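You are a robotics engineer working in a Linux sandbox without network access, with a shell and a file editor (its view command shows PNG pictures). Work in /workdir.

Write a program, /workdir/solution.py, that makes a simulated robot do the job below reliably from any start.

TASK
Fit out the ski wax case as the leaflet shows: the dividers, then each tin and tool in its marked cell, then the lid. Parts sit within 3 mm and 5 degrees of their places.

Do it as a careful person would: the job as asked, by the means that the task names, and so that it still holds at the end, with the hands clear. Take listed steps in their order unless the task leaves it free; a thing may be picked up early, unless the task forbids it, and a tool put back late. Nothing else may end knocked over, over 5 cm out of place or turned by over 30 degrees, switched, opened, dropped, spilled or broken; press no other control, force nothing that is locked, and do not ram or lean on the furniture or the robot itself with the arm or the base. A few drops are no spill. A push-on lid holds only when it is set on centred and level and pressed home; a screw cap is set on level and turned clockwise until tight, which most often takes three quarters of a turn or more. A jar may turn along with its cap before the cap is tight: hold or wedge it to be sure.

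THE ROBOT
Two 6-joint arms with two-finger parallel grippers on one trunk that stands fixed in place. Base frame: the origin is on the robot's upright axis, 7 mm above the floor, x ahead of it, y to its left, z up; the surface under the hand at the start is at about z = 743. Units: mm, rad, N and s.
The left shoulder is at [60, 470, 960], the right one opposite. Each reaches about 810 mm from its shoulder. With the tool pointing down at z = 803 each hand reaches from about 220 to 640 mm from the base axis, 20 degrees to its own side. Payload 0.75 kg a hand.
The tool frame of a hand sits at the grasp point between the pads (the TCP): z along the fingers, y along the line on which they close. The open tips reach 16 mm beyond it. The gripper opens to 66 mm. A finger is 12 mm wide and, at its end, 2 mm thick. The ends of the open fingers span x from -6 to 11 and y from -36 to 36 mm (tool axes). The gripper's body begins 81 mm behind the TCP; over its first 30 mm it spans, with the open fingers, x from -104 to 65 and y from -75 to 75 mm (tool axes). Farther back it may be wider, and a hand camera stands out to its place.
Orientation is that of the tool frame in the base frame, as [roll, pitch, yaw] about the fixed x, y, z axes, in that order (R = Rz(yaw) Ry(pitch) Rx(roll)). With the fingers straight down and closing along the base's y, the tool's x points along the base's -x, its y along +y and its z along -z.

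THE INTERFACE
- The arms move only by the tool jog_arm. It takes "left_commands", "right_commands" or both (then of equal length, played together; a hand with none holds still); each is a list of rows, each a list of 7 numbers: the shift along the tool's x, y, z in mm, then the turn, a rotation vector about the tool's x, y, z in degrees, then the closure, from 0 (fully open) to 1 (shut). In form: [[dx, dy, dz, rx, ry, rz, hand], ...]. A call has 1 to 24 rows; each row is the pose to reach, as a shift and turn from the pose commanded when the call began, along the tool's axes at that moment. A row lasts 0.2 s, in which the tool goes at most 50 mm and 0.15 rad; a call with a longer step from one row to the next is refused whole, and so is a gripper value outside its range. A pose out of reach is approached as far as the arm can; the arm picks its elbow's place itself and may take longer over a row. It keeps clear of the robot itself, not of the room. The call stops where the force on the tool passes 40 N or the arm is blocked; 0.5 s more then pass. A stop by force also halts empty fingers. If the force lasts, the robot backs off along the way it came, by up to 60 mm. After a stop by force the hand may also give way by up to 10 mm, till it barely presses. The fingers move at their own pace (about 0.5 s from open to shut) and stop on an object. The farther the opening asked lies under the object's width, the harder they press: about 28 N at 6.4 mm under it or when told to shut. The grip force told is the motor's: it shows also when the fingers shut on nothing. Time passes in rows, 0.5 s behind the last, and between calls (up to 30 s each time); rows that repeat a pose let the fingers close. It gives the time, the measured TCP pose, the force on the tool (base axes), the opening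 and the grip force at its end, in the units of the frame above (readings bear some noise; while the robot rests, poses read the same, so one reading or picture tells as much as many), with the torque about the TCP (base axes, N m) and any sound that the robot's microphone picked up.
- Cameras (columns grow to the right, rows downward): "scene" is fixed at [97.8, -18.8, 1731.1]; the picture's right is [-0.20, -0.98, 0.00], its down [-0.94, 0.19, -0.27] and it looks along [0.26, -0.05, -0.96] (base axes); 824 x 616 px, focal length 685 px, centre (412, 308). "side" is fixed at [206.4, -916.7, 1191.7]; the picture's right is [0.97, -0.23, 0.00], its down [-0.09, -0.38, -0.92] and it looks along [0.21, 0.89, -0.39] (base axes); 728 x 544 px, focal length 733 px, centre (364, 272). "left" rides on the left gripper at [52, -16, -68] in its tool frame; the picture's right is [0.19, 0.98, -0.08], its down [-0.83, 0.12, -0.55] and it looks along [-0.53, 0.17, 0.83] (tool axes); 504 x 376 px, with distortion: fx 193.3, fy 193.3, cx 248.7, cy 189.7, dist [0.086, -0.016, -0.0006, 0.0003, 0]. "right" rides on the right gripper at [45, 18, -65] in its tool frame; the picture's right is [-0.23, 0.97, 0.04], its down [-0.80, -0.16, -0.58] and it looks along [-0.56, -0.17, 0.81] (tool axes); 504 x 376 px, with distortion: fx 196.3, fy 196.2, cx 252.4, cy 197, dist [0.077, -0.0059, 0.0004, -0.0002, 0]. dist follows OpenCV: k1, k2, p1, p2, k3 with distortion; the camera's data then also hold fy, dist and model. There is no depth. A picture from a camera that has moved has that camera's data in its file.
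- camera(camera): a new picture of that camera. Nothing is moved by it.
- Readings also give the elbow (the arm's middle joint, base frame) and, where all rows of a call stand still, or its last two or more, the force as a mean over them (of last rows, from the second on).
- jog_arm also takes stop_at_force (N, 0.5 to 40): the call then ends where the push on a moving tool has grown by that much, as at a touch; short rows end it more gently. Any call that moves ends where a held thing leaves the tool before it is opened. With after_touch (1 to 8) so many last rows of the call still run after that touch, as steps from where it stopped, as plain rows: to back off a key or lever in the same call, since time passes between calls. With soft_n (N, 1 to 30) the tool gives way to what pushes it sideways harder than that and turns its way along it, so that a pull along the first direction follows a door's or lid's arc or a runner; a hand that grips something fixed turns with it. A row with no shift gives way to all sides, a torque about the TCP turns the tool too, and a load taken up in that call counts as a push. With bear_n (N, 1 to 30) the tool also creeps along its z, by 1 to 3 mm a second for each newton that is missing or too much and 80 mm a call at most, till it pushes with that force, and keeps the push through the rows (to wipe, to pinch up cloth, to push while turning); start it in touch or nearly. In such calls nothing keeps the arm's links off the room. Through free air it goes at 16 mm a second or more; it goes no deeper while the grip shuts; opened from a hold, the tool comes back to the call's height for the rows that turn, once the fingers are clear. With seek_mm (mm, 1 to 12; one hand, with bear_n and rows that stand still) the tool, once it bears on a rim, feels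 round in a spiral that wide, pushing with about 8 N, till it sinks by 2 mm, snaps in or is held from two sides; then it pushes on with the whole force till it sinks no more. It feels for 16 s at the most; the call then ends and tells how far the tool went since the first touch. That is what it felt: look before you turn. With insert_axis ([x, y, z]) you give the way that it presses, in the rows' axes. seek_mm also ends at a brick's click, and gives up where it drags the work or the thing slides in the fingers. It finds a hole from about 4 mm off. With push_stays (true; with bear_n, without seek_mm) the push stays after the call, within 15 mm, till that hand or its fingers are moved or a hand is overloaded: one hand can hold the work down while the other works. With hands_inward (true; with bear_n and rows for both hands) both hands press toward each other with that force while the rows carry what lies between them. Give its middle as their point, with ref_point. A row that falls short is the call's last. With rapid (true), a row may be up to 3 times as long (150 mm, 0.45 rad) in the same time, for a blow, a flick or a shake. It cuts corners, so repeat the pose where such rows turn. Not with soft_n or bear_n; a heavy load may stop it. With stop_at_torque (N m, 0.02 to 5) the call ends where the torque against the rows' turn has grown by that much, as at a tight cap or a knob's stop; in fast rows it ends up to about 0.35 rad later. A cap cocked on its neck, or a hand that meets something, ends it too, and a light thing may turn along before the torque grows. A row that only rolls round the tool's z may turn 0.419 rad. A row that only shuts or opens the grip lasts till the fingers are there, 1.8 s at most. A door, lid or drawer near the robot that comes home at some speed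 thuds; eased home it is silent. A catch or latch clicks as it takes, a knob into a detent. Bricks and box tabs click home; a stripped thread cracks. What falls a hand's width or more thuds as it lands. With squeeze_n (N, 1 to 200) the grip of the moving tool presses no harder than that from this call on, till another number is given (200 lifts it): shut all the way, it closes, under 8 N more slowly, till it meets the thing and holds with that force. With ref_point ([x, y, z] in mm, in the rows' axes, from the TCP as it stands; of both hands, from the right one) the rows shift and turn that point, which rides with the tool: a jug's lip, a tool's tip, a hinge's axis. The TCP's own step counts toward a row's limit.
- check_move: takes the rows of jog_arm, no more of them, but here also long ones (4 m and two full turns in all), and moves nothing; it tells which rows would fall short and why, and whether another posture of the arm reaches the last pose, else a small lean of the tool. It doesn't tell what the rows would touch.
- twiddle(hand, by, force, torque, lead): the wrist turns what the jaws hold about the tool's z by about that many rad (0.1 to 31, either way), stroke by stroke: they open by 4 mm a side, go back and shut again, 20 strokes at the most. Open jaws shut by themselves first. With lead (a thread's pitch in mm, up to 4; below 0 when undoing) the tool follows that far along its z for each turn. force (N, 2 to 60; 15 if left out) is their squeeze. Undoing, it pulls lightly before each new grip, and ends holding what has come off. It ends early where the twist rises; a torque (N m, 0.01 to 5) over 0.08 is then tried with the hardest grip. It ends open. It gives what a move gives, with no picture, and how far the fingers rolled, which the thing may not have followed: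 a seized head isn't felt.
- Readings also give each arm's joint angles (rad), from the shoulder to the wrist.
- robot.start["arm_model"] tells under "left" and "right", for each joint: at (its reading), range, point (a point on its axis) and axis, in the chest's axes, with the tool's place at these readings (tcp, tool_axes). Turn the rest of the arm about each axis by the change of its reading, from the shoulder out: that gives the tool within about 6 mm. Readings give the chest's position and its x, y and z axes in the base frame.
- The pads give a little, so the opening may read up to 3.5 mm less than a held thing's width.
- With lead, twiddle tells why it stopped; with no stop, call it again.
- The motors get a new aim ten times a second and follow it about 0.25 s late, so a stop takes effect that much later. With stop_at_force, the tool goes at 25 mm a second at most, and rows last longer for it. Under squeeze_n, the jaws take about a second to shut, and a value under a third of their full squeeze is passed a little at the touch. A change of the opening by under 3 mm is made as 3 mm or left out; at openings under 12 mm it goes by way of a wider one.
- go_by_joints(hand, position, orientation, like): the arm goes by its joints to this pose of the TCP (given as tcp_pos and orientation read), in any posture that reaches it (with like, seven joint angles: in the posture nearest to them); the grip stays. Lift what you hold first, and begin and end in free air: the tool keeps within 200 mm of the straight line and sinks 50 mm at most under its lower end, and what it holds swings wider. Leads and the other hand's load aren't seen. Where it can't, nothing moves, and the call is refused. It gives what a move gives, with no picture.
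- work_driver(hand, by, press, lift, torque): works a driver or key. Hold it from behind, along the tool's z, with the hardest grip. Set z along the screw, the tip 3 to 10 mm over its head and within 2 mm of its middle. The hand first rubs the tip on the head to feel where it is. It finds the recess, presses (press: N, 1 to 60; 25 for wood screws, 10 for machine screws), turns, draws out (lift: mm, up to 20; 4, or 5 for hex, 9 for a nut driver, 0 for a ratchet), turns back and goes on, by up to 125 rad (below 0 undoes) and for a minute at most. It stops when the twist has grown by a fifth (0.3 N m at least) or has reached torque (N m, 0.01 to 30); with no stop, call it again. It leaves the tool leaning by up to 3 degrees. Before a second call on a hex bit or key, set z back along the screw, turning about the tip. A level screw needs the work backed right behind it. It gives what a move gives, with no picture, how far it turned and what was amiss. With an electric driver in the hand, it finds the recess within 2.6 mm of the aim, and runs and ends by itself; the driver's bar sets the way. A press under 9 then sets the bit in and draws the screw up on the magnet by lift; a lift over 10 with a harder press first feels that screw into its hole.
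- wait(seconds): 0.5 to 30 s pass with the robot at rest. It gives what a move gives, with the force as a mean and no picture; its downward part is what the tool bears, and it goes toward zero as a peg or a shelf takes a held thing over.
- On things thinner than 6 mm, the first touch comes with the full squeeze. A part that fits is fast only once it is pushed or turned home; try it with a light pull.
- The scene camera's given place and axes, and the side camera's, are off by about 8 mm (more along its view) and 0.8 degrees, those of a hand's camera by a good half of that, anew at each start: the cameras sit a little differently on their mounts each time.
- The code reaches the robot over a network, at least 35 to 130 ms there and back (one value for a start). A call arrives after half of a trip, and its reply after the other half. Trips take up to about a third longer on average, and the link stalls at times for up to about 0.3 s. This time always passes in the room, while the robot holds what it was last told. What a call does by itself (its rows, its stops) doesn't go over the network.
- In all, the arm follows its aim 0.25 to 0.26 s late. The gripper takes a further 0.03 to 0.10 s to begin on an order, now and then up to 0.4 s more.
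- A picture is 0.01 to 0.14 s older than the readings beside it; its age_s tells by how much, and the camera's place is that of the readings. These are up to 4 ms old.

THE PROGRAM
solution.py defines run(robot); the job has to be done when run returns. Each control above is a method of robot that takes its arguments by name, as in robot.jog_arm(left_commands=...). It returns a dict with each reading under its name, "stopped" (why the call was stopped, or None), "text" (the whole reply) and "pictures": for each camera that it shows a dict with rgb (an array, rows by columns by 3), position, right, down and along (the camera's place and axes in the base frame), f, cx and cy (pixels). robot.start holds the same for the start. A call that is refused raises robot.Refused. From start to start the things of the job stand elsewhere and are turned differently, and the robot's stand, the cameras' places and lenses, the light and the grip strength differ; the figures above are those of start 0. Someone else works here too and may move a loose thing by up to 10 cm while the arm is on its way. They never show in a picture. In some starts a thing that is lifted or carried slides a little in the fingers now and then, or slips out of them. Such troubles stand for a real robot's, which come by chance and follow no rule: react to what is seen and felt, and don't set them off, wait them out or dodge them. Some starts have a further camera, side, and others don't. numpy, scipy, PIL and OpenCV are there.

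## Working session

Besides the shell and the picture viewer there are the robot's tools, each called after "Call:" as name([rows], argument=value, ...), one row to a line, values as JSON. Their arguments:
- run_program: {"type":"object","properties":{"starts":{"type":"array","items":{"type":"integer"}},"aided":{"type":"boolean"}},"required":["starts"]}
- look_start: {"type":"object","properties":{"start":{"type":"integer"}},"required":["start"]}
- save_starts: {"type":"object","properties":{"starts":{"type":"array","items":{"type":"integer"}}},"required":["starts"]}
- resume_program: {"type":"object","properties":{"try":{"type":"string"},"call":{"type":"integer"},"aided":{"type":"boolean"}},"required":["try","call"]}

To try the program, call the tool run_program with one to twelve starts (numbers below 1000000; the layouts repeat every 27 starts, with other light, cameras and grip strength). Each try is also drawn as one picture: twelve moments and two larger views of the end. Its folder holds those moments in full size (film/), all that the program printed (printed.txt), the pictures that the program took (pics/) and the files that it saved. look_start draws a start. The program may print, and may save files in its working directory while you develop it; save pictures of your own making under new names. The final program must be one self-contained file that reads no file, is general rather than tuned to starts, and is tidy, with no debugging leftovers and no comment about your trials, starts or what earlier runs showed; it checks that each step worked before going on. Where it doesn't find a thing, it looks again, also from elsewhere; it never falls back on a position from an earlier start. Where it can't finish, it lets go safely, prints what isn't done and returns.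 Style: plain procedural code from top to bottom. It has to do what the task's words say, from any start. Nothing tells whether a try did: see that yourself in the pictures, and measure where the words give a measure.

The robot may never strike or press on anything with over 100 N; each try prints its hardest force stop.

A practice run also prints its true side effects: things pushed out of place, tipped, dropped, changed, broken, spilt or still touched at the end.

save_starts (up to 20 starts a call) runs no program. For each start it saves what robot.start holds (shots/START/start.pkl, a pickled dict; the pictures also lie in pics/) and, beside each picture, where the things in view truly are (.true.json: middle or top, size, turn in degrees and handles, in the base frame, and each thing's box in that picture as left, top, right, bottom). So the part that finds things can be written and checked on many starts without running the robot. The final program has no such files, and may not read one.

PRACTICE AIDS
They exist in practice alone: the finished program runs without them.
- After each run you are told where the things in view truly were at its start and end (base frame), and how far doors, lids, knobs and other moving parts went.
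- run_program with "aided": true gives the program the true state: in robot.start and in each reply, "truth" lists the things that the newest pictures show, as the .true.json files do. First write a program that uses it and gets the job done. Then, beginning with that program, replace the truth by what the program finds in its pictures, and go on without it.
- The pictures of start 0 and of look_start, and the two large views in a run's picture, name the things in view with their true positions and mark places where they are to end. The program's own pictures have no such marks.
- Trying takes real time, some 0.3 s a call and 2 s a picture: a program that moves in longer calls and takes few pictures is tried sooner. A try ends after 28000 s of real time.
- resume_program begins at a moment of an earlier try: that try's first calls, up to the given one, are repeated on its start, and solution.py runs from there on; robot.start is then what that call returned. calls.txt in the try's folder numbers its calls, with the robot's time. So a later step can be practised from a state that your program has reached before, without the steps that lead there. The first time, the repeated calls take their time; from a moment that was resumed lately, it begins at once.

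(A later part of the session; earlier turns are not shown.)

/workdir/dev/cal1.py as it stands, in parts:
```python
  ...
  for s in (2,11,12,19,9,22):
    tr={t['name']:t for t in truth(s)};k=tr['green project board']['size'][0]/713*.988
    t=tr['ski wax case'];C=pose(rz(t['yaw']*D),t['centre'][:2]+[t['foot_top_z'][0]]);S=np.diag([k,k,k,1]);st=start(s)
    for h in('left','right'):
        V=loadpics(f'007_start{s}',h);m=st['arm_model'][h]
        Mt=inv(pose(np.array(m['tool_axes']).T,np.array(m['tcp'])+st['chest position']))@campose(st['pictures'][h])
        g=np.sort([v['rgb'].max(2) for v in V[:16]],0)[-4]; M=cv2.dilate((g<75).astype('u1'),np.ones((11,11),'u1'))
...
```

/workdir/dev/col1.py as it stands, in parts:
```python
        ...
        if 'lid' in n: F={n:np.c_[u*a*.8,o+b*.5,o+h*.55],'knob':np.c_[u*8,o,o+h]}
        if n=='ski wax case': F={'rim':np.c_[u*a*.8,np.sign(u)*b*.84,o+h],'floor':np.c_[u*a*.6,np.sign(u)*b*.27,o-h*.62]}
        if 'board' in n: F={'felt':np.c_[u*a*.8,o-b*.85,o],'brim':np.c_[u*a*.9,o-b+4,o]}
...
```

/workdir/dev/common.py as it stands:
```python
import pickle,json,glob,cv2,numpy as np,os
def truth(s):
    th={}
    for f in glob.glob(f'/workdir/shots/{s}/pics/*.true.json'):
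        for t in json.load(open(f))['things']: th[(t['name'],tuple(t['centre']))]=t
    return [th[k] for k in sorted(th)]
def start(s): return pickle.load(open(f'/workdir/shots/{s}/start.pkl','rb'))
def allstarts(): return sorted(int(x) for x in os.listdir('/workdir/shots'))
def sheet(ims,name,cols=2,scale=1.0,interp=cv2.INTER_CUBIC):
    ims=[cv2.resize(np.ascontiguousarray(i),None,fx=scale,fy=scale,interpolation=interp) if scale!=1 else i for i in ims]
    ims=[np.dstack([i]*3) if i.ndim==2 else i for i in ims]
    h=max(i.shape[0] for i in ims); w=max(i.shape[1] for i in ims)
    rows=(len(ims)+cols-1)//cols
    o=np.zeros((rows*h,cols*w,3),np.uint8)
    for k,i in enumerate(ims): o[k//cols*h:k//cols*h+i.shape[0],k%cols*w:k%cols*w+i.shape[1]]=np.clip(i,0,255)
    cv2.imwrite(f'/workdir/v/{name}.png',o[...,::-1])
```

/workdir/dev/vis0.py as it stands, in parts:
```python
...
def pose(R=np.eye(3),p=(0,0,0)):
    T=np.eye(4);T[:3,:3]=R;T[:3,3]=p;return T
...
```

```bash
mkdir -p /workdir/src && cd /workdir/src && cat > a_geometry.py <<'E'
"""Fits out the ski wax case: dividers, tins, tools and lid, in the leaflet's order.

Lengths are in mm, angles in rad, poses are 4x4 matrices. The world frame has the base frame's axes and is tied
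to the case as it is first seen, with z = 0 on the felt that it stands on.
"""
import itertools

import cv2
import numpy as np
from scipy.ndimage import gaussian_filter1d, maximum_filter
from scipy.optimize import least_squares
from scipy.spatial import ConvexHull
from scipy.spatial.transform import Rotation

# ---------------------------------------------------------------- poses

DEG = np.pi / 180
X, Y, Z = np.eye(3)
inv = np.linalg.inv


def norm(v):
    return np.sqrt((np.asarray(v) ** 2).sum(-1))


def unit(v):
    return np.asarray(v) / (norm(v)[..., None] + 1e-12)


def shift(x=0.0, y=0.0, z=0.0):
    x, y, z = np.broadcast_arrays(x, y, z)
    T = np.tile(np.eye(4), x.shape + (1, 1))
    T[..., 0, 3], T[..., 1, 3], T[..., 2, 3] = x, y, z
    return T


def turn(axis, angle):
    i, j = {'x': (1, 2), 'y': (2, 0), 'z': (0, 1)}[axis]
    T = np.tile(np.eye(4), np.shape(angle) + (1, 1))
    T[..., i, i] = T[..., j, j] = np.cos(angle)
    T[..., j, i], T[..., i, j] = np.sin(angle), -np.sin(angle)
    return T


def twist(v):
    T = shift(*v[:3])
    T[:3, :3] = Rotation.from_rotvec(v[3:]).as_matrix()
    return T


def untwist(T):
    return np.concatenate([T[..., :3, 3], Rotation.from_matrix(T[..., :3, :3]).as_rotvec()], -1)


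def apply(T, points):
    return np.asarray(points, float) @ np.swapaxes(T[..., :3, :3], -1, -2) + (
        T[:3, 3] if T.ndim == 2 else T[..., None, :3, 3])


def nudged(T, v):
    """T shifted by v[:3] and turned by v[3:] about its own origin, along the outer axes."""
    return shift(*T[:3, 3]) @ twist(v) @ shift(*-T[:3, 3]) @ T


def heading(T):
    return np.arctan2(T[1, 0], T[0, 0])


def grid(*axes):
    return np.stack(np.meshgrid(*axes, indexing='ij'), -1).reshape(-1, len(axes)).astype(float)


# ---------------------------------------------------------------- the kit

# Hue (degrees), its spread, and the ranges of saturation and brightness.
COLOURS = {
    'blue': (213, 25, .2, 1, .25, 1), 'green': (130, 32, .2, 1, .3, 1), 'white': (0, 999, 0, .16, .45, 1),
    'yellow': (54, 13, .3, 1, .35, 1), 'red': (0, 16, .3, 1, .3, 1), 'purple': (282, 28, .18, 1, .2, 1),
    'birch': (46, 18, .1, .65, .5, 1), 'cherry': (26, 13, .3, .92, .3, 1), 'cork': (40, 18, .15, .8, .35, 1),
    'black': (0, 999, 0, .22, 0, .5), 'orange': (24, 15, .45, 1, .45, 1), 'leather': (21, 14, .42, .95, .2, 1),
    'brass': (42, 12, .5, 1, .3, 1), 'walnut': (20, 18, .25, .9, .08, .72), 'cream': (45, 60, 0, .35, .5, 1),
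    'felt': (115, 48, .06, .6, .08, .7),
}
RIM, FLOOR, TABLE = 32, 6, -8
COLUMNS, ROWS = (-64.5, -19.5, 45), (-45, 0, 45)
LONG_GROOVES, SHORT_GROOVES = (-22.5, 22.5), (-42, 3)
TIN_CELLS = dict(zip(('blue', 'green', 'white', 'yellow', 'red', 'purple'), itertools.product(COLUMNS, ROWS)))

# The leaflet's steps: name, shape, colour, and the seat's x and y in the case.
STEPS = ([('long divider', 'long', 'birch', 0, y) for y in LONG_GROOVES]
         + [('short divider', 'short', 'cherry', x, 0) for x in SHORT_GROOVES]
         + [(colour + ' tin', 'tin', colour, x, y) for colour, (x, y) in TIN_CELLS.items()]
         + [('brush', 'brush', 'black', 45, -45), ('cork', 'cork', 'cork', 45, 45),
            ('flask', 'flask', 'orange', 45, 0), ('lid', 'lid', 'leather', 0, 0)])


def box(x0, x1, y0, y1, z0, z1, colour=''):
    return np.array([[x0, y0], [x1, y0], [x1, y1], [x0, y1]], float), z0, z1, colour


def block(length, width, z0, z1, colour=''):
    return box(-length / 2, length / 2, -width / 2, width / 2, z0, z1, colour)


def cylinder(radius, z0, z1, colour=''):
    angles = np.arange(24) * np.pi / 12
    return 1.005 * radius * np.c_[np.cos(angles), np.sin(angles)], z0, z1, colour


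def between(half, gaps, width=6.2):
    """The stretches of a strip that remain beside its grooves or notches."""
    return np.r_[-half, np.add.outer(gaps, [-width / 2, width / 2]).ravel(), half].reshape(-1, 2)


def depth_outside(shape, points):
    """About how far points (in the shape's frame) lie outside the shape; negative inside."""
    return np.maximum.reduceat(points @ shape['normals'].T - shape['offsets'], shape['first'], -1).min(-1)


def make_shape(scale, prisms, prints=(), pitch=4.5):
    """Planes, edge samples and face samples of upright prisms, with flat prints on them. The origin is midway up."""
    middle = max(p[2] for p in prisms) / 2
    normals, offsets, first, corners, edges, faces, colours = [], [], [], [], [], [], []
    for outline, z0, z1, colour in list(prisms) + list(prints):
        low, high = (np.c_[outline, np.full(len(outline), z - middle)] * scale for z in (z0, z1))
        sides = np.cross(unit(np.roll(low, -1, 0) - low), Z)
        lines, centre = [], high.mean(0)
        for k, side in enumerate(sides):
            after = (k + 1) % len(sides)
            lines.append((high[k], high[after], side if z1 > z0 else Z, Z, False))
            count = min(int(norm(high[k] - high[after]) / pitch / 2) + 1, 12)
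            for u in (np.arange(count) + .5) / count:
                p, drop = high[k] + u * (high[after] - high[k]), low[k] - high[k]
                faces += [(*centre + v * (p - centre), *Z) for v in (.45, .78)]
                if z1 > z0:
                    faces += [(*centre + v * (p - centre) + drop, *-Z) for v in (.45, .78)]
                    faces += [(*p + v * drop, *side) for v in (.2, .5, .8)]
            if z1 > z0:
                lines += [(low[k], low[after], side, -Z, False), (low[k], high[k], sides[k - 1], side, len(sides) > 4)]
        colours += [colour] * (len(faces) - len(colours))
        for a, b, one, other, smooth in lines:
            count = int(np.clip(round(norm(b - a) / pitch * (1 if z1 > z0 else 1.6)), 1, 24))
            edges += [(*a + u * (b - a), *unit(b - a), *one, *other, smooth) for u in (np.arange(count) + .5) / count]
        if z1 > z0:
            first.append(len(normals))
            normals += [*sides, Z, -Z]
            offsets += [*(sides * low).sum(1), high[0, 2], -low[0, 2]]
            corners += [*low, *high]
    corners, edges, faces = np.array(corners), np.array(edges), np.array(faces)
    shape = dict(normals=np.array(normals), offsets=np.array(offsets), first=first, half=corners.max(0),
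                 corners=corners[ConvexHull(corners).vertices])
    across = .3 * (edges[:, 6:9] - edges[:, 9:12])
    bare = np.minimum(depth_outside(shape, edges[:, :3] + across), depth_outside(shape, edges[:, :3] - across)) > 0
    outer = depth_outside(shape, faces[:, :3] + .3 * faces[:, 3:]) > 0
    return dict(shape, edges=edges[bare], faces=faces[outer], colours=np.array(colours)[outer])


def make_shapes(scale):
    walls = [block(203, 164, 0, FLOOR)]
    for s in (-1, 1):
        walls += [box(*sorted((88 * s, 92 * s)), -72.5, 72.5, FLOOR, RIM),
                  box(-88, 88, *sorted((68.5 * s, 72.5 * s)), FLOOR, RIM)]
        walls += [box(*sorted((84.5 * s, 88 * s)), a, b, FLOOR, RIM) for a, b in between(68.5, LONG_GROOVES)]
        walls += [box(a, b, *sorted((65 * s, 68.5 * s)), FLOOR, RIM) for a, b in between(84.5, SHORT_GROOVES)]
    border = [box(-360, 360, *sorted((147 * s, 155 * s)), 0, 9) for s in (-1, 1)]
    border += [box(*sorted((352 * s, 360 * s)), -147, 147, 0, 9) for s in (-1, 1)]
    prisms = dict(
        long=[block(174.8, 5, 0, 13)] + [box(a, b, -2.5, 2.5, 13, 26) for a, b in between(87.4, SHORT_GROOVES)],
        short=[block(135.8, 5, 13, 26)] + [box(a, b, -2.5, 2.5, 0, 13) for a, b in between(67.9, LONG_GROOVES)],
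        tin=[cylinder(18, 0, 54)],
        brush=[block(75, 36, 15, 50), block(68, 29, 0, 15, 'any')],
        cork=[block(75, 36, 0, 50)],
        flask=[block(75, 36, 0, 40), cylinder(11, 40, 55, 'white')],
        lid=[block(199, 160, 0, 66), cylinder(6, 66, 74, 'any'), cylinder(13, 74, 88, 'brass')])
    shapes = {kind: make_shape(scale, parts) for kind, parts in prisms.items()}
    return dict(shapes, case=make_shape(scale, walls, case_labels()), board=make_shape(scale, border, pitch=15))


def case_labels():
    return ([box(x - 13, x + 13, y - 10, y + 10, 6.5, 6.5, colour) for colour, (x, y) in TIN_CELLS.items()]
            + [box(16, 74, y - 8, y + 8, 6.5, 6.5, 'cream') for y in ROWS])


E
cat > b_vision.py <<'E'
# ---------------------------------------------------------------- seeing

def camera_pose(picture):
    u, _, v = np.linalg.svd(np.array([picture['right'], picture['down'], picture['along']], float).T)
    T = shift(*picture['position'])
    T[:3, :3] = u @ v
    return T


def make_view(picture, T):
    rgb = np.asarray(picture['rgb'], np.float32)
    free = np.zeros(rgb.shape[:2], np.uint8)
    free[4:-4, 4:-4] = 1
    return dict(T=T, rgb=rgb, free=free, dist=picture.get('dist'),
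                focal=np.array([picture['f'], picture.get('fy', picture['f'])]),
                centre=np.array([picture['cx'], picture['cy']]) - .4)


def project(view, points):
    v = (points - view['T'][:3, 3]) @ view['T'][:3, :3]
    ab = v[..., :2] / np.maximum(v[..., 2:], 1e-2)
    if view['dist'] is not None:
        k1, k2, p1, p2 = view['dist'][:4]
        ab = np.clip(ab, -20, 20)
        r2 = np.minimum((ab ** 2).sum(-1, keepdims=True), 3)
        ab = ab * (1 + k1 * r2 + k2 * r2 ** 2 + 2 * ab @ [[p2], [p1]]) + r2 * [p2, p1]
    return ab * view['focal'] + view['centre']


def sample(image, pixels, mode=cv2.INTER_LINEAR):
    if pixels.size == 0:
        return np.zeros(pixels.shape[:-1] + image.shape[2:], image.dtype)
    where = np.clip(pixels, -1e4, 1e4).astype(np.float32).reshape(len(pixels), -1, 2)
    return cv2.remap(image, where, None, mode).reshape(pixels.shape[:-1] + image.shape[2:])


def is_free(view, pixels):
    return sample(view['free'], pixels, cv2.INTER_NEAREST) > 0


def mask_out(view, corners):
    """Marks the part of the picture that a convex body hides."""
    corners = corners[ConvexHull(project(dict(view, dist=None), corners)).vertices]
    outline = np.linspace(corners, np.roll(corners, -1, 0), 10, axis=1).reshape(-1, 3)
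    outline = [np.clip(project(view, outline), -5000, 5000).round().astype(np.int32)]
    cv2.fillPoly(view['free'], outline, 0)
    cv2.polylines(view['free'], outline, True, 0, 9)


def in_sight(view, points, things):
    """Which points lie in the free part of the picture with none of the things before them."""
    seen, eye = is_free(view, project(view, points)), view['T'][:3, 3]
    rays = unit(eye - points)
    for thing in things:
        shape, back = thing['shape'], inv(thing['T'])
        near = np.flatnonzero(seen & (norm(np.cross(rays, thing['T'][:3, 3] - eye)) < norm(shape['half'])))
        start = apply(back, points[near]) @ shape['normals'].T - shape['offsets']
        rate = apply(back, eye) @ shape['normals'].T - shape['offsets'] - start + 1e-9
        enter = np.maximum.reduceat(np.where(rate < 0, -start / rate, 0), shape['first'], 1)
        leave = np.minimum.reduceat(np.where(rate > 0, -start / rate, 1), shape['first'], 1)
        seen[near] = (enter >= leave).all(1)
    return seen


def likeness(rgb, colour):
    """How well each pixel agrees with a named colour, from 0 to 1."""
    hue, spread, s0, s1, v0, v1 = COLOURS[colour]
    h, s, v = cv2.cvtColor(rgb.reshape(1, -1, 3).astype(np.float32) / 255, cv2.COLOR_RGB2HSV)[0].T
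    miss = (np.maximum(abs((h - hue + 180) % 360 - 180) - spread, 0) / 8) ** 2
    miss += ((s - np.clip(s, s0, s1 + .015 / (v + .01))) / .09) ** 2 + ((v - np.clip(v, v0, v1)) / .15) ** 2
    return np.exp(-miss).reshape(rgb.shape[:-1])


def visible_edges(view, thing, others):
    """Edge samples of a thing that the view shows: points, pixels, and normals in the picture."""
    T, edges = thing['T'], thing['shape']['edges']
    to_eye = apply(inv(T), view['T'][:3, 3]) - edges[:, :3]
    one, other = (to_eye * edges[:, 6:9]).sum(1) > 0, (to_eye * edges[:, 9:12]).sum(1) > 0
    edges = edges[np.where(edges[:, 12] > 0, one ^ other, one | other)]
    outward = edges[:, 6:9] + edges[:, 9:12]
    seen = in_sight(view, apply(T, edges[:, :3] + .3 * outward), [thing] + others)
    edges, outward = edges[seen], outward[seen]
    points = apply(T, edges[:, :3])
    pixels = project(view, points)
    normals = unit(project(view, apply(T, edges[:, :3] + .1 * edges[:, 3:6])) - pixels)[:, ::-1] * [1, -1]
    normals *= np.sign(((project(view, apply(T, edges[:, :3] + .1 * outward)) - pixels) * normals).sum(1) + 1e-9)[:, None]
    return points, pixels, normals, edges


def edge_profiles(view, thing, others, reach):
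    """Edge strength along each sample's normal (in half pixels), and how the sample moves with the thing."""
    points, pixels, normals, edges = visible_edges(view, thing, others)
    line = pixels[:, None] + normals[:, None] * np.arange(-reach, reach + .1, .5)[:, None]
    profile = sum(sample(view['rgb'], line + normals[:, None, ::-1] * [k, -k]) for k in (-1.2, 0, 1.2)) / 3
    slope = norm(gaussian_filter1d(profile, 1.3, axis=1, order=1)) * 2
    slope *= is_free(view, line) * (128 / (profile.max(2).mean(1, keepdims=True) + 20)) ** .5
    by_shift = np.stack([((project(view, points + .1 * e) - pixels) * normals).sum(1) * 10 for e in (X, Y, Z)], 1)
    return slope, np.c_[by_shift, np.cross(points - thing['T'][:3, 3], by_shift)], edges


def all_profiles(views, thing, others, reach):
    return [np.concatenate(part) for part in zip(*[edge_profiles(view, thing, others, reach) for view in views])]


def saturate(slope):
    return slope ** 2 / (slope ** 2 + 80)


def fit(views, thing, others, spread, axes=np.eye(3)):
    """The pose near the thing's own at which its edges best meet those in the views.

    spread tells how far it may be off: three shifts and three turns, along the given axes.
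    Also gives the information matrix of the result, in the same terms as nudged()."""
    basis = np.kron(np.eye(2), axes) * spread
    start = thing['T']
    slope, moves, _ = all_profiles(views, thing, others, 24)
    if len(slope) < 8:
        return start, np.zeros((6, 6))
    rng = np.random.default_rng(0)
    some = rng.permutation(len(slope))[:300]
    strength, moves = saturate(slope[some]), 2 * moves[some] @ basis
    width = np.percentile(norm(moves), 80)
    tries, radius = rng.normal(size=(1200, 6)) * np.linspace(0, 1.4, 1200)[:, None] ** .5, 1
    while True:
        table = gaussian_filter1d(strength, max(.8, width * radius / 6), axis=1)
        index = np.clip(48.5 + tries @ moves.T, 0, 96).astype(int)
        score = table[np.arange(len(some)), index].mean(1) - .004 * (tries ** 2).sum(1)
        best = tries[np.argsort(-score)[:12]]
        radius *= .5
        if radius * width < .6:
            break
        tries = np.r_[best, np.repeat(best, 40, 0) + rng.normal(size=(480, 6)) * radius * .7]
    x = best[0]
    for reach in (3, 2.5, 2):
        slope, moves, _ = all_profiles(views, dict(thing, T=nudged(start, basis @ x)), others, reach)
        rows, steps = np.arange(len(slope)), np.arange(-reach, reach + .1, .5)
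        peaks = (slope[:, 1:-1] >= slope[:, :-2]) & (slope[:, 1:-1] > slope[:, 2:]) & (slope.min(1) > 0)[:, None]
        k = (peaks * saturate(slope[:, 1:-1]) * np.exp(-(steps[1:-1] / reach) ** 2)).argmax(1) + 1
        a, b, c = slope[rows, k - 1], slope[rows, k], slope[rows, k + 1]
        offset = steps[k] + np.clip(.25 * (a - c) / (a - 2 * b + c - 1e-9), -.5, .5)
        J, step = moves @ basis, np.zeros(6)
        for soft in (1, .6, .4, .4):
            weight = peaks[rows, k - 1] * saturate(b / 2) / (1 + ((offset - J @ step) / soft) ** 2) * 2
            step = np.linalg.solve(J.T * weight @ J + np.eye(6), J.T @ (weight * offset) - x)
        x = x + step
    return nudged(start, basis @ x), moves.T * weight @ moves


def colour_match(views, thing, others):
    """The share of the thing's visible faces that has its colours, and the share of its near side in sight."""
    T, shape, found, facing = thing['T'], thing['shape'], [np.zeros(0)], 1e-9
    points, normals = apply(T, shape['faces'][:, :3]), shape['faces'][:, 3:] @ T[:3, :3].T
    for view in views:
        front = ((unit(view['T'][:3, 3] - points) * normals).sum(1) > .12) & (shape['colours'] != 'any')
        facing += front.sum()
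        front[front] = in_sight(view, (points + .3 * normals)[front], [thing] + others)
        for colour in set(shape['colours'][front]):
            pixels = project(view, points[front & (shape['colours'] == colour)])
            found.append(likeness(sample(view['rgb'], pixels), colour or thing['colour']))
    found = np.concatenate(found)
    return found.sum() / (len(found) + 1), len(found) / facing


def edge_match(views, thing, others):
    """How clearly the views show edges where the thing has them, with extra weight on its least clear side."""
    slope, moves, _ = all_profiles(views, thing, others, 3)
    if len(slope) < 8:
        return 0
    peak = slope[:, 4:9].max(1)
    clear = saturate(peak) * (peak >= np.maximum(slope[:, 3], slope[:, 9]))
    sides = np.maximum(unit(moves[:, :3]) @ np.c_[thing['T'][:3, :3], -thing['T'][:3, :3]], 0) ** 4
    return (clear.mean() * ((clear @ sides + clear.mean()) / (sides.sum(0) + 1)).min()) ** .5


def match(views, thing, others):
    return edge_match(views, thing, others) * colour_match(views, thing, others)[0]


def rectify(view, T, half, step):
    """The picture laid out on the xy plane of T: colours, free mask, and each cell's place."""
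    xs, ys = (np.arange(-h, h + .1, step) for h in half)
    points = apply(T, grid(xs, ys, [0])).reshape(len(xs), len(ys), 3)
    pixels = project(view, points)
    return sample(view['rgb'], pixels), is_free(view, pixels), points


def find_labels(view, T, radius, turns, scale):
    """Searches for the case's printed floor round the pose T; gives the match and the case's pose."""
    paints = dict(blue=(70, 110, 200), green=(90, 180, 110), white=(200, 200, 200), yellow=(200, 190, 40),
                  red=(230, 90, 90), purple=(170, 100, 210), cream=(190, 180, 150))
    wood, best = (110, 75, 50), (-1, T)
    pattern = np.full((170, 130, 3), wood, np.float32)
    for outline, _, _, colour in case_labels():
        (x0, y0), (x1, y1) = (outline[[0, 2]] + [85, 65]).astype(int)
        pattern[x0:x1, y0:y1] = paints[colour]
    pattern = cv2.resize(pattern, None, fx=.5, fy=.5, interpolation=cv2.INTER_AREA)
    view = dict(view, rgb=cv2.GaussianBlur(view['rgb'], (0, 0), 1))
    for angle in turns:
        plane = T @ turn('z', angle) @ shift(z=(FLOOR - RIM / 2) * scale)
        rgb, free, points = rectify(view, plane, (85 + radius, 65 + radius), 2 * scale)
        rgb[~free] = wood
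        _, value, _, (j, i) = cv2.minMaxLoc(cv2.matchTemplate(rgb, pattern, cv2.TM_CCOEFF_NORMED))
        if value > best[0]:
            best = value, shift(*points[i + 42, j + 32] - plane[:3, 3]) @ T @ turn('z', angle)
    return best


def outline_candidates(view, thing, rest, centre, half, ground, count):
    """Poses, turned from the rest pose about the upright, where the thing's outline and colour seem to show."""
    step, kind, upright = 1.5, thing['kind'], abs(rest[2, 2]) > .9
    size = abs(rest[:3, :3]) @ thing['shape']['half']
    level = size[2] * (1 if kind == 'tin' and not upright else 1.5 if kind in ('flask', 'lid') and upright else 2)
    rgb, free, points = rectify(view, shift(*centre[:2], ground + level), half, step)
    dx, dy = (cv2.Sobel(rgb, -1, i, 1 - i) / 8 for i in (0, 1))
    power = (dx ** 2 + dy ** 2).sum(2) + 1e-6
    strength = saturate(power ** .5 / 1.5) * free
    maps = [strength, strength * (dx ** 2 - dy ** 2).sum(2) / power, strength * (2 * dx * dy).sum(2) / power,
            likeness(rgb, thing['colour']) * free]
    reach = np.arange(-(norm(size[:2]) + 9) // step, (norm(size[:2]) + 9) // step + 2) * step
    cells = grid(reach, reach, [0]).reshape(len(reach), len(reach), 3)
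    is_round = kind == 'tin' and upright
    angles = np.zeros(1) if is_round else np.arange(0, np.pi, max(3.5 / size[:2].max(), 3 * DEG))
    scores = []
    for angle in angles:
        if is_round:
            outside, normal, share = norm(cells) - size[0], np.arctan2(cells[..., 1], cells[..., 0]), 1
        else:
            beyond = abs(apply(turn('z', -angle), cells))[..., :2] - size[:2]
            outside, normal, share = beyond.max(2), angle + beyond.argmax(2) * np.pi / 2, size[beyond.argmax(2)] ** .6
        line, inner, outer = np.exp(-(outside / 1.6) ** 2) * share, outside < -.5, (abs(outside - 6) < 3) * share
        line = line / line.sum()
        kernels = [.3 * line, .7 * line * np.cos(2 * normal), .7 * line * np.sin(2 * normal),
                   .5 * inner / inner.sum() - .3 * outer / outer.sum()]
        scores.append(sum(cv2.filter2D(m.astype(np.float32), -1, k.astype(np.float32), borderType=cv2.BORDER_CONSTANT)
                          for m, k in zip(maps, kernels)))
    best, which = np.max(scores, 0), np.argmax(scores, 0)
    peaks = np.argwhere(best == maximum_filter(best, 13))
    peaks = peaks[np.argsort(-best[tuple(peaks.T)])]
    poses = []
    for i, j in peaks:
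        T = shift(*points[i, j, :2], ground + size[2]) @ turn('z', angles[which[i, j]]) @ rest
        if all(depth_outside(thing['shape'], apply(inv(P), T[:3, 3])) > 3 for P in poses):
            poses.append(T)
        if len(poses) == count:
            break
    return poses


E
cd ../dev && cat > lib.py <<'E'
import glob,sys,time
from common import *
for f in sorted(glob.glob('/workdir/src/[a-y]_*.py')): exec(compile(open(f).read(),f,'exec'))
np.set_printoptions(suppress=True,precision=2,linewidth=200)
def draw(view,things,sc=2,crop=None,col=(0,255,255)):
    im=cv2.resize(view['rgb'].astype('u1'),None,fx=sc,fy=sc,interpolation=cv2.INTER_CUBIC)
    for t in things:
        _,px,n,_=visible_edges(view,t,[o for o in things if o is not t])
        for p,m in zip((px+.5)*sc-.5,n):
            d=m[::-1]*[1,-1]*1.5;cv2.line(im,((p-d)*16).astype(int),((p+d)*16).astype(int),t.get('col',col),1,cv2.LINE_AA,4)
    if crop is not None:
        c=(project(view,np.array(crop[0],float))*sc).astype(int);w,h=crop[1:];im=np.pad(im,((h,h),(w,w),(0,0)));c=np.clip(c,0,[im.shape[1]-2*w,im.shape[0]-2*h]);im=im[c[1]+h//2:c[1]+h//2+h,c[0]+w//2:c[0]+w//2+w]
    return im
def loadpic(f):
    c=json.load(open(f[:-3]+'json'));c['rgb']=cv2.imread(f)[...,::-1].copy();return c
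TN={'long divider':'long divider','short divider':'short divider','brush':'black ski brush','cork':'waxing cork','flask':'orange cleaner flask','lid':'wax case lid','case':'ski wax case','board':'green project board',**{c+' tin':c+' wax tin' for c in TIN_CELLS}}
E
cat > t.py <<'E'
from lib import *
ims=[]
for s in (2,11,12,19,9,22):
    c=loadpic(sorted(glob.glob(f'../runs/007_start{s}/pics/*scene.png'))[-1])
    tr={t['name']:t for t in truth(s)};k=tr['green project board']['size'][0]/720;z0=tr['ski wax case']['foot_top_z'][0]
    v=make_view(c,shift(z=-z0)@camera_pose(c));t0=time.time()
    val,T=find_labels(v,shift(420,-100,16*k),300,np.arange(-140,-40,5)*DEG,k)
    t1=time.time();sh=make_shapes(k);t2=time.time();case=dict(kind='case',shape=sh['case'],T=T,colour='walnut')
    case['T'],_=fit([v],case,[],[2,2,8,.01,.01,.04]);t3=time.time()
    print(s,round(val,2),case['T'][:3,3],heading(case['T'])/DEG,tr['ski wax case']['centre'],tr['ski wax case']['yaw'],edge_match([v],case,[]),colour_match([v],case,[]),np.diff([t0,t1,t2,t3]))
    ims.append(draw(v,[case],3,(case['T'][:3,3],500,440)))
print({k:(len(v['edges']),len(v['faces'])) for k,v in sh.items()})
o=[]
for s in range(27):
    tr={t['name']:t for t in truth(s)};b=tr['green project board'];c=tr['ski wax case'];o.append([*apply(turn('z',-c['yaw']*DEG),np.subtract(b['centre'],c['centre']))[:2],b['yaw']-c['yaw'],*c['centre'][:2],c['yaw']])
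print(np.array(o).T.round())
sheet(ims,'a',3)
E
python t.py
```

```text
2 0.71 [379.41 -31.43  24.41] -88.38248493782415 [399.0, -31.0, 775.0] -88.0 0.8738614509077657 (np.float64(0.9354612771612434), np.float64(0.9882697947204416)) [0.56 0.08 0.03]
11 0.74 [371.91 -22.37   8.64] -91.7515926891496 [383.0, -11.0, 781.0] -91.0 0.8002388249828749 (np.float64(0.9518454946866483), np.float64(0.9822097378267957)) [0.53 0.08 0.03]
12 0.65 [388.25 -14.2   -3.53] -87.34219962755593 [385.0, -4.0, 764.0] -88.0 0.8486721555478646 (np.float64(0.9113129526837119), np.float64(0.9804469273733888)) [0.48 0.09 0.03]
19 0.74 [375.47  10.63  10.34] -86.59879133567249 [368.0, -6.0, 780.0] -87.0 0.8309380803362406 (np.float64(0.9383960114451148), np.float64(0.98686868686769)) [0.51 0.09 0.03]
9 0.76 [408.92  86.1   17.3 ] -90.62033784654959 [409.0, 92.0, 765.0] -91.0 0.8224088718166847 (np.float64(0.9029299268745895), np.float64(0.9804469273733888)) [0.5  0.08 0.03]
22 0.69 [338.05 -56.23   1.81] -92.25963526270046 [341.0, -60.0, 772.0] -92.0 0.8312705950659025 (np.float64(0.9518021228950019), np.float64(0.98585858585759)) [0.51 0.08 0.03]
{'long': (176, 357), 'short': (164, 318), 'tin': (312, 168), 'brush': (176, 240), 'cork': (136, 168), 'flask': (224, 280), 'lid': (416, 552), 'case': (868, 1524), 'board': (348, 660)}
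[[   0.    0.   -1.    0.    0.    0.   -0.    0.   -0.    0.    0.   -1.    0.    0.   -0.    1.   -1.   -1.   -0.   -0.    0.   -1.   -0.    0.    0.   -1.    1.]
 [  35.   33.   34.   32.   35.   34.   33.   35.   34.   34.   32.   33.   35.   34.   36.   34.   33.   33.   34.   34.   34.   33.   33.   33.   35.   32.   33.]
 [   0.    0.    0.    0.    0.    0.    0.    0.    0.    0.    0.    0.    0.    0.    0.    0.    0.    0.    0.    0.    0.    0.    0.    0.    0.    0.    0.]
 [ 399.  350.  399.  397.  308.  374.  362.  387.  389.  409.  409.  383.  385.  454.  398.  420.  464.  496.  407.  368.  365.  460.  341.  377.  322.  483.  438.]
 [-116. -101.  -31.  -78. -158. -131. -131.  -82. -209.   92. -183.  -11.   -4.    7.  -90.   19.   52.   23.  -56.   -6. -188.   38.  -60.   73. -125.  -89. -117.]
 [ -90.  -86.  -88.  -88. -100. -100.  -97.  -85.  -94.  -91.  -97.  -91.  -88.  -81.  -81.  -97.  -77.  -77.  -85.  -87.  -95.  -60.  -92.  -77. -100.  -84.  -90.]]
```

View /workdir/v/a.png

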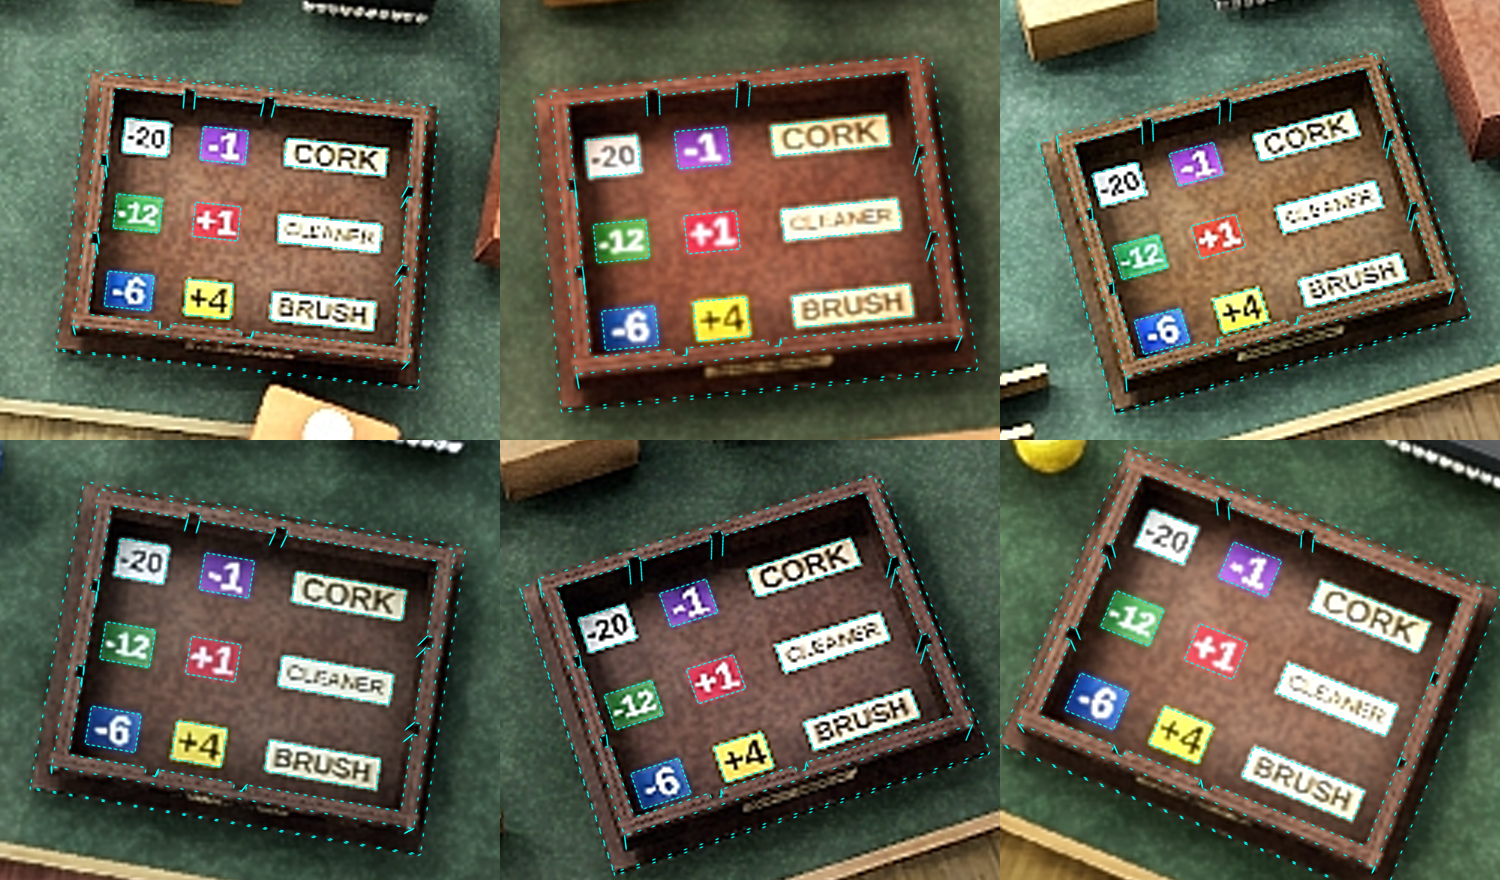

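```bash
cd /workdir/src && cat > c_arms.py <<'E'
# ---------------------------------------------------------------- the arms

LOWER = np.array([-3.0, -1.7, .45, -2.2, .25, -2.95])
UPPER = np.array([3.0, 1.19, 2.7, 2.2, 2.1, 2.95])
UPPER_ARM, ELBOW_SET, FOREARM, HAND = np.hypot(59.55, 300), np.arctan2(59.55, 300), 300, 199.8
OPEN = 66
FINGER = np.array([[x, y, z] for z, xs, ys in ((16, (-1.5, 9), (0, 2.5)), (-38, (-10, 25), (1, 24)),
                                               (-52, (-14, 25), (1, 27)), (-81, (-20, 15), (1, 27)))
                   for x in xs for y in ys])
# How far an arm may differ from its readings: base shift and turn, joint zeros, joint flex, camera shift and turn.
ARM_SPREAD = np.r_[[15] * 3, .008, .008, .02, .01, .018, .014, .04, .03, .04, [.004] * 4, [3.5] * 3, [.005] * 3]


def forward(q):
    q = np.moveaxis(q, -1, 0)
    return (turn('z', q[0]) @ turn('y', q[1] + ELBOW_SET) @ shift(z=UPPER_ARM) @ turn('y', q[2] - ELBOW_SET)
            @ shift(z=FOREARM) @ turn('z', q[3]) @ turn('y', q[4]) @ turn('z', q[5]) @ shift(z=HAND))


def backward(T):
    x, y, z = np.moveaxis(T[..., :3, 3] - HAND * T[..., :3, 2], -1, 0)
    bend = np.arccos(np.clip((x * x + y * y + z * z - UPPER_ARM ** 2 - FOREARM ** 2) / (2 * UPPER_ARM * FOREARM), -1, 1))
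    lean = np.arctan2(np.hypot(x, y), z) - np.arctan2(FOREARM * np.sin(bend), UPPER_ARM + FOREARM * np.cos(bend))
    W = turn('y', -lean - bend) @ turn('z', -np.arctan2(y, x)) @ T
    return np.stack([np.arctan2(y, x), lean - ELBOW_SET, bend + ELBOW_SET, np.arctan2(W[..., 1, 2], W[..., 0, 2]),
                     np.arccos(np.clip(W[..., 2, 2], -1, 1)), np.arctan2(W[..., 2, 1], -W[..., 2, 0])], -1)


def weight_torque(q):
    """What the arm's own weight puts on each joint, in N m."""
    q = np.moveaxis(q, -1, 0)
    s, c = np.sin(q[1] + q[2]), np.cos(q[1] + q[2])
    elbow = 3.68 * s + .71 * (c * np.cos(q[3]) * np.sin(q[4]) + s * np.cos(q[4]))
    return np.stack([0 * s, elbow + 6.3 * np.sin(q[1] + ELBOW_SET), elbow, -.71 * s * np.sin(q[3]) * np.sin(q[4]),
                     .71 * (s * np.cos(q[3]) * np.cos(q[4]) + c * np.sin(q[4])), 0 * s], -1)


def joint_error(arm, q):
    return arm['errors'][6:12] + np.r_[0, arm['errors'][12:16], 0] * weight_torque(q)


def tool_pose(arm, q=None):
    """Where the tool truly is at these joint readings."""
    q = arm['q'] if q is None else q
    return arm['base'] @ twist(arm['errors'][:6]) @ forward(q + joint_error(arm, q))


def joints_for(arm, T):
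    q = backward(inv(arm['base'] @ twist(arm['errors'][:6])) @ T)
    return q - joint_error(arm, q - joint_error(arm, q))


def joint_room(q):
    return np.minimum(q - LOWER, UPPER - q).min(-1)


def camera_mount(arm):
    return nudged(arm['mount'], arm['errors'][16:])


def read_pose(reply, name):
    T = shift(*reply[name + '_tcp_pos'])
    T[:3, :3] = Rotation.from_euler('xyz', reply[name + '_orientation']).as_matrix()
    return T


def make_arm(start, name, side):
    return dict(name=name, side=side, shoulder=shift(*np.add(start['chest position'], [60, 470 * side, 0])),
                mount=inv(read_pose(start, name)) @ camera_pose(start['pictures'][name]),
                errors=np.zeros(len(ARM_SPREAD)), opening=OPEN, held=None, parked=False)


def take_readings(job, reply):
    for arm in job['arms']:
        arm['q'] = backward(inv(arm['shoulder']) @ read_pose(reply, arm['name']))
        arm['width'] = reply[arm['name'] + '_gripper_width']
        arm['force'] = np.array(reply[arm['name'] + '_contact_force'])
        if arm['held']:
            arm['held']['T'] = tool_pose(arm) @ arm['hold']
    return reply['stopped']


def go_by_joints(job, arm, q):
    """A move through free air, after which the commanded pose is known afresh."""
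    T = arm['shoulder'] @ forward(q)
    like = np.insert(q * [-arm['side'], 1, 1, -arm['side'], 1, -arm['side']], 2, 0)
    reply = job['robot'].go_by_joints(hand=arm['name'], position=T[:3, 3].tolist(), like=like.tolist(),
                                      orientation=Rotation.from_matrix(T[:3, :3]).as_euler('xyz').tolist())
    arm['command'] = q
    return take_readings(job, reply)


def send(job, arm, commands, **options):
    """Plays joint commands as rows; gives the reason if the robot stopped them."""
    rows = [arm['command']]
    for q in commands:
        step = untwist(inv(forward(rows[-1])) @ forward(q))
        rows += list(np.linspace(rows[-1], q, int(max(norm(step[:3]) / 47, norm(step[3:]) / .14)) + 2)[1:])
    arm['parked'] = False
    for k in range(1, len(rows), 24):
        steps = untwist(inv(forward(arm['command'])) @ forward(np.array(rows[k:k + 24]))) / np.repeat([1, DEG], 3)
        steps = np.c_[steps, np.full(len(steps), np.clip(1 - arm['opening'] / OPEN, 0, 1))]
        stopped = take_readings(job, job['robot'].jog_arm(**{arm['name'] + '_commands': steps.tolist()}, **options))
        arm['command'] = rows[k:k + 24][-1]
        if stopped:
            return stopped
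    return None


def follow(job, arm, path, **options):
    """Takes the joints along a path, with each command led by what the joint loses to weight and friction."""
    lead, last, commands = arm['command'] - arm['q'], arm['q'], []
    for q in path:
        load = weight_torque(q)
        sag, play = -.003 * load, np.array([.003, .003, .003, .003, .006, .004]) + .002 * abs(load)
        way = np.sign(q - last)
        lead = lead + (sag + way * play - lead) * np.minimum(abs(q - last) / .004, 1)
        commands.append(q + lead)
        last = q
    return send(job, arm, commands, **options)


def park(job, arm):
    if not arm['parked']:
        go_by_joints(job, arm, backward(turn('z', .2 * arm['side']) @ shift(260, 0, 120) @ turn('y', np.pi)))
        arm['parked'] = True


def hand_view(job, arm):
    picture = job['robot'].camera(camera=arm['name'])['pictures'][arm['name']]
    return placed_hand_view(arm, picture, arm['q'])


def placed_hand_view(arm, picture, q):
    view = make_view(picture, tool_pose(arm, q) @ camera_mount(arm))
    for side in (-1, 1):
        mask_out(view, apply(tool_pose(arm, q), (FINGER + Y * arm['width'] / 2) * [1, side, 1]))
    return view


def looking_poses(arm, target, distances, slants):
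    """Tool poses from which the hand's camera sees the target clear of the fingers."""
    side, slant, distance, roll = grid(np.arange(0, 360, 30) * DEG, slants, distances, np.arange(0, 360, 30) * DEG).T
    return (shift(*target) @ turn('z', side) @ turn('y', slant) @ shift(z=distance) @ turn('z', roll)
            @ turn('y', 192 * DEG) @ shift(*-camera_mount(arm)[:3, 3]))


E
cat > ../solution.py <<'E'
import sys; sys.path.insert(0,'/workdir/dev')
from lib import *
def run(robot):
  job=dict(robot=robot,arms=[make_arm(robot.start,'left',1),make_arm(robot.start,'right',-1)]);out=dict(views=[],fr=[])
  try:
    take_readings(job,robot.start)
    for arm in job['arms']: park(job,arm)
    c=robot.camera(camera='scene')['pictures']['scene'];out['scene0']=c;k=.955
    v=make_view(c,shift(z=-756)@camera_pose(c))
    val,T=find_labels(v,shift(420,-50,16*k),300,np.arange(-140,-40,5)*DEG,k);out['T']=T
    for arm in job['arms']:
        arm['base']=shift(z=-756)@arm['shoulder']
        P=looking_poses(arm,T[:3,3],(200,270),np.array([0,18,36])*DEG);Q=joints_for(arm,P)
        ok=(joint_room(Q)>.12)&(P[:,2,3]>135)&(P[:,2,2]<-.72)&(abs(Q[:,3])<1.1)&(apply(inv(T),P[:,:3,3])[:,1]<70)&(abs(Q[:,5])<2.6)
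        Q=Q[ok];W=Q*[2,2,1.5,1.5,1.5,.7];pick=[0]
        for _ in range(10): pick.append(norm(W[:,None]-W[pick]).min(1).argmax())
        Q=Q[pick[1:]];Q=Q[np.argsort(Q[:,5])]
        for i,q in enumerate(Q):
            if i==0: go_by_joints(job,arm,np.clip(joints_for(arm,shift(z=50)@tool_pose(arm,q)),LOWER,UPPER))
            d=untwist(inv(forward(arm['q']))@forward(q));n=int(max(norm(d[:3])/35,norm(d[3:])/.11))+2
            H=tool_pose(arm,np.linspace(arm['q'],q,n+1)[1:]);H[:,2,3]=np.maximum(H[:,2,3],135)
            s=follow(job,arm,np.clip(joints_for(arm,H),LOWER,UPPER))
            if s: print(s)
            out['fr'].append((arm['name'],'view',arm['command'],arm['q'],q))
            out['views'].append((arm['name'],arm['q'],robot.camera(camera=arm['name'])['pictures'][arm['name']]))
        for r in (560,330):
            q=backward(turn('z',-.7*arm['side'])@shift(r,0,20)@turn('y',np.pi));go_by_joints(job,arm,q)
            d=np.array([.02,.05,-.04,.02,.03,.02])
            for a,n in((1,4),(-1,8),(1,8),(-1,3),(1,3)):
                send(job,arm,np.linspace(arm['command'],q+a*d,n+1)[1:]);out['fr'].append((arm['name'],n,arm['command'],arm['q'],np.sign(a*d)))
        park(job,arm)
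    r=robot.camera(camera='scene');out['scene']=r['pictures']['scene'];out['truth']=r.get('truth')
  finally:
    out['arms']=job['arms'];pickle.dump(out,open('log.pkl','wb'))
E
```

```text
(no output)
```

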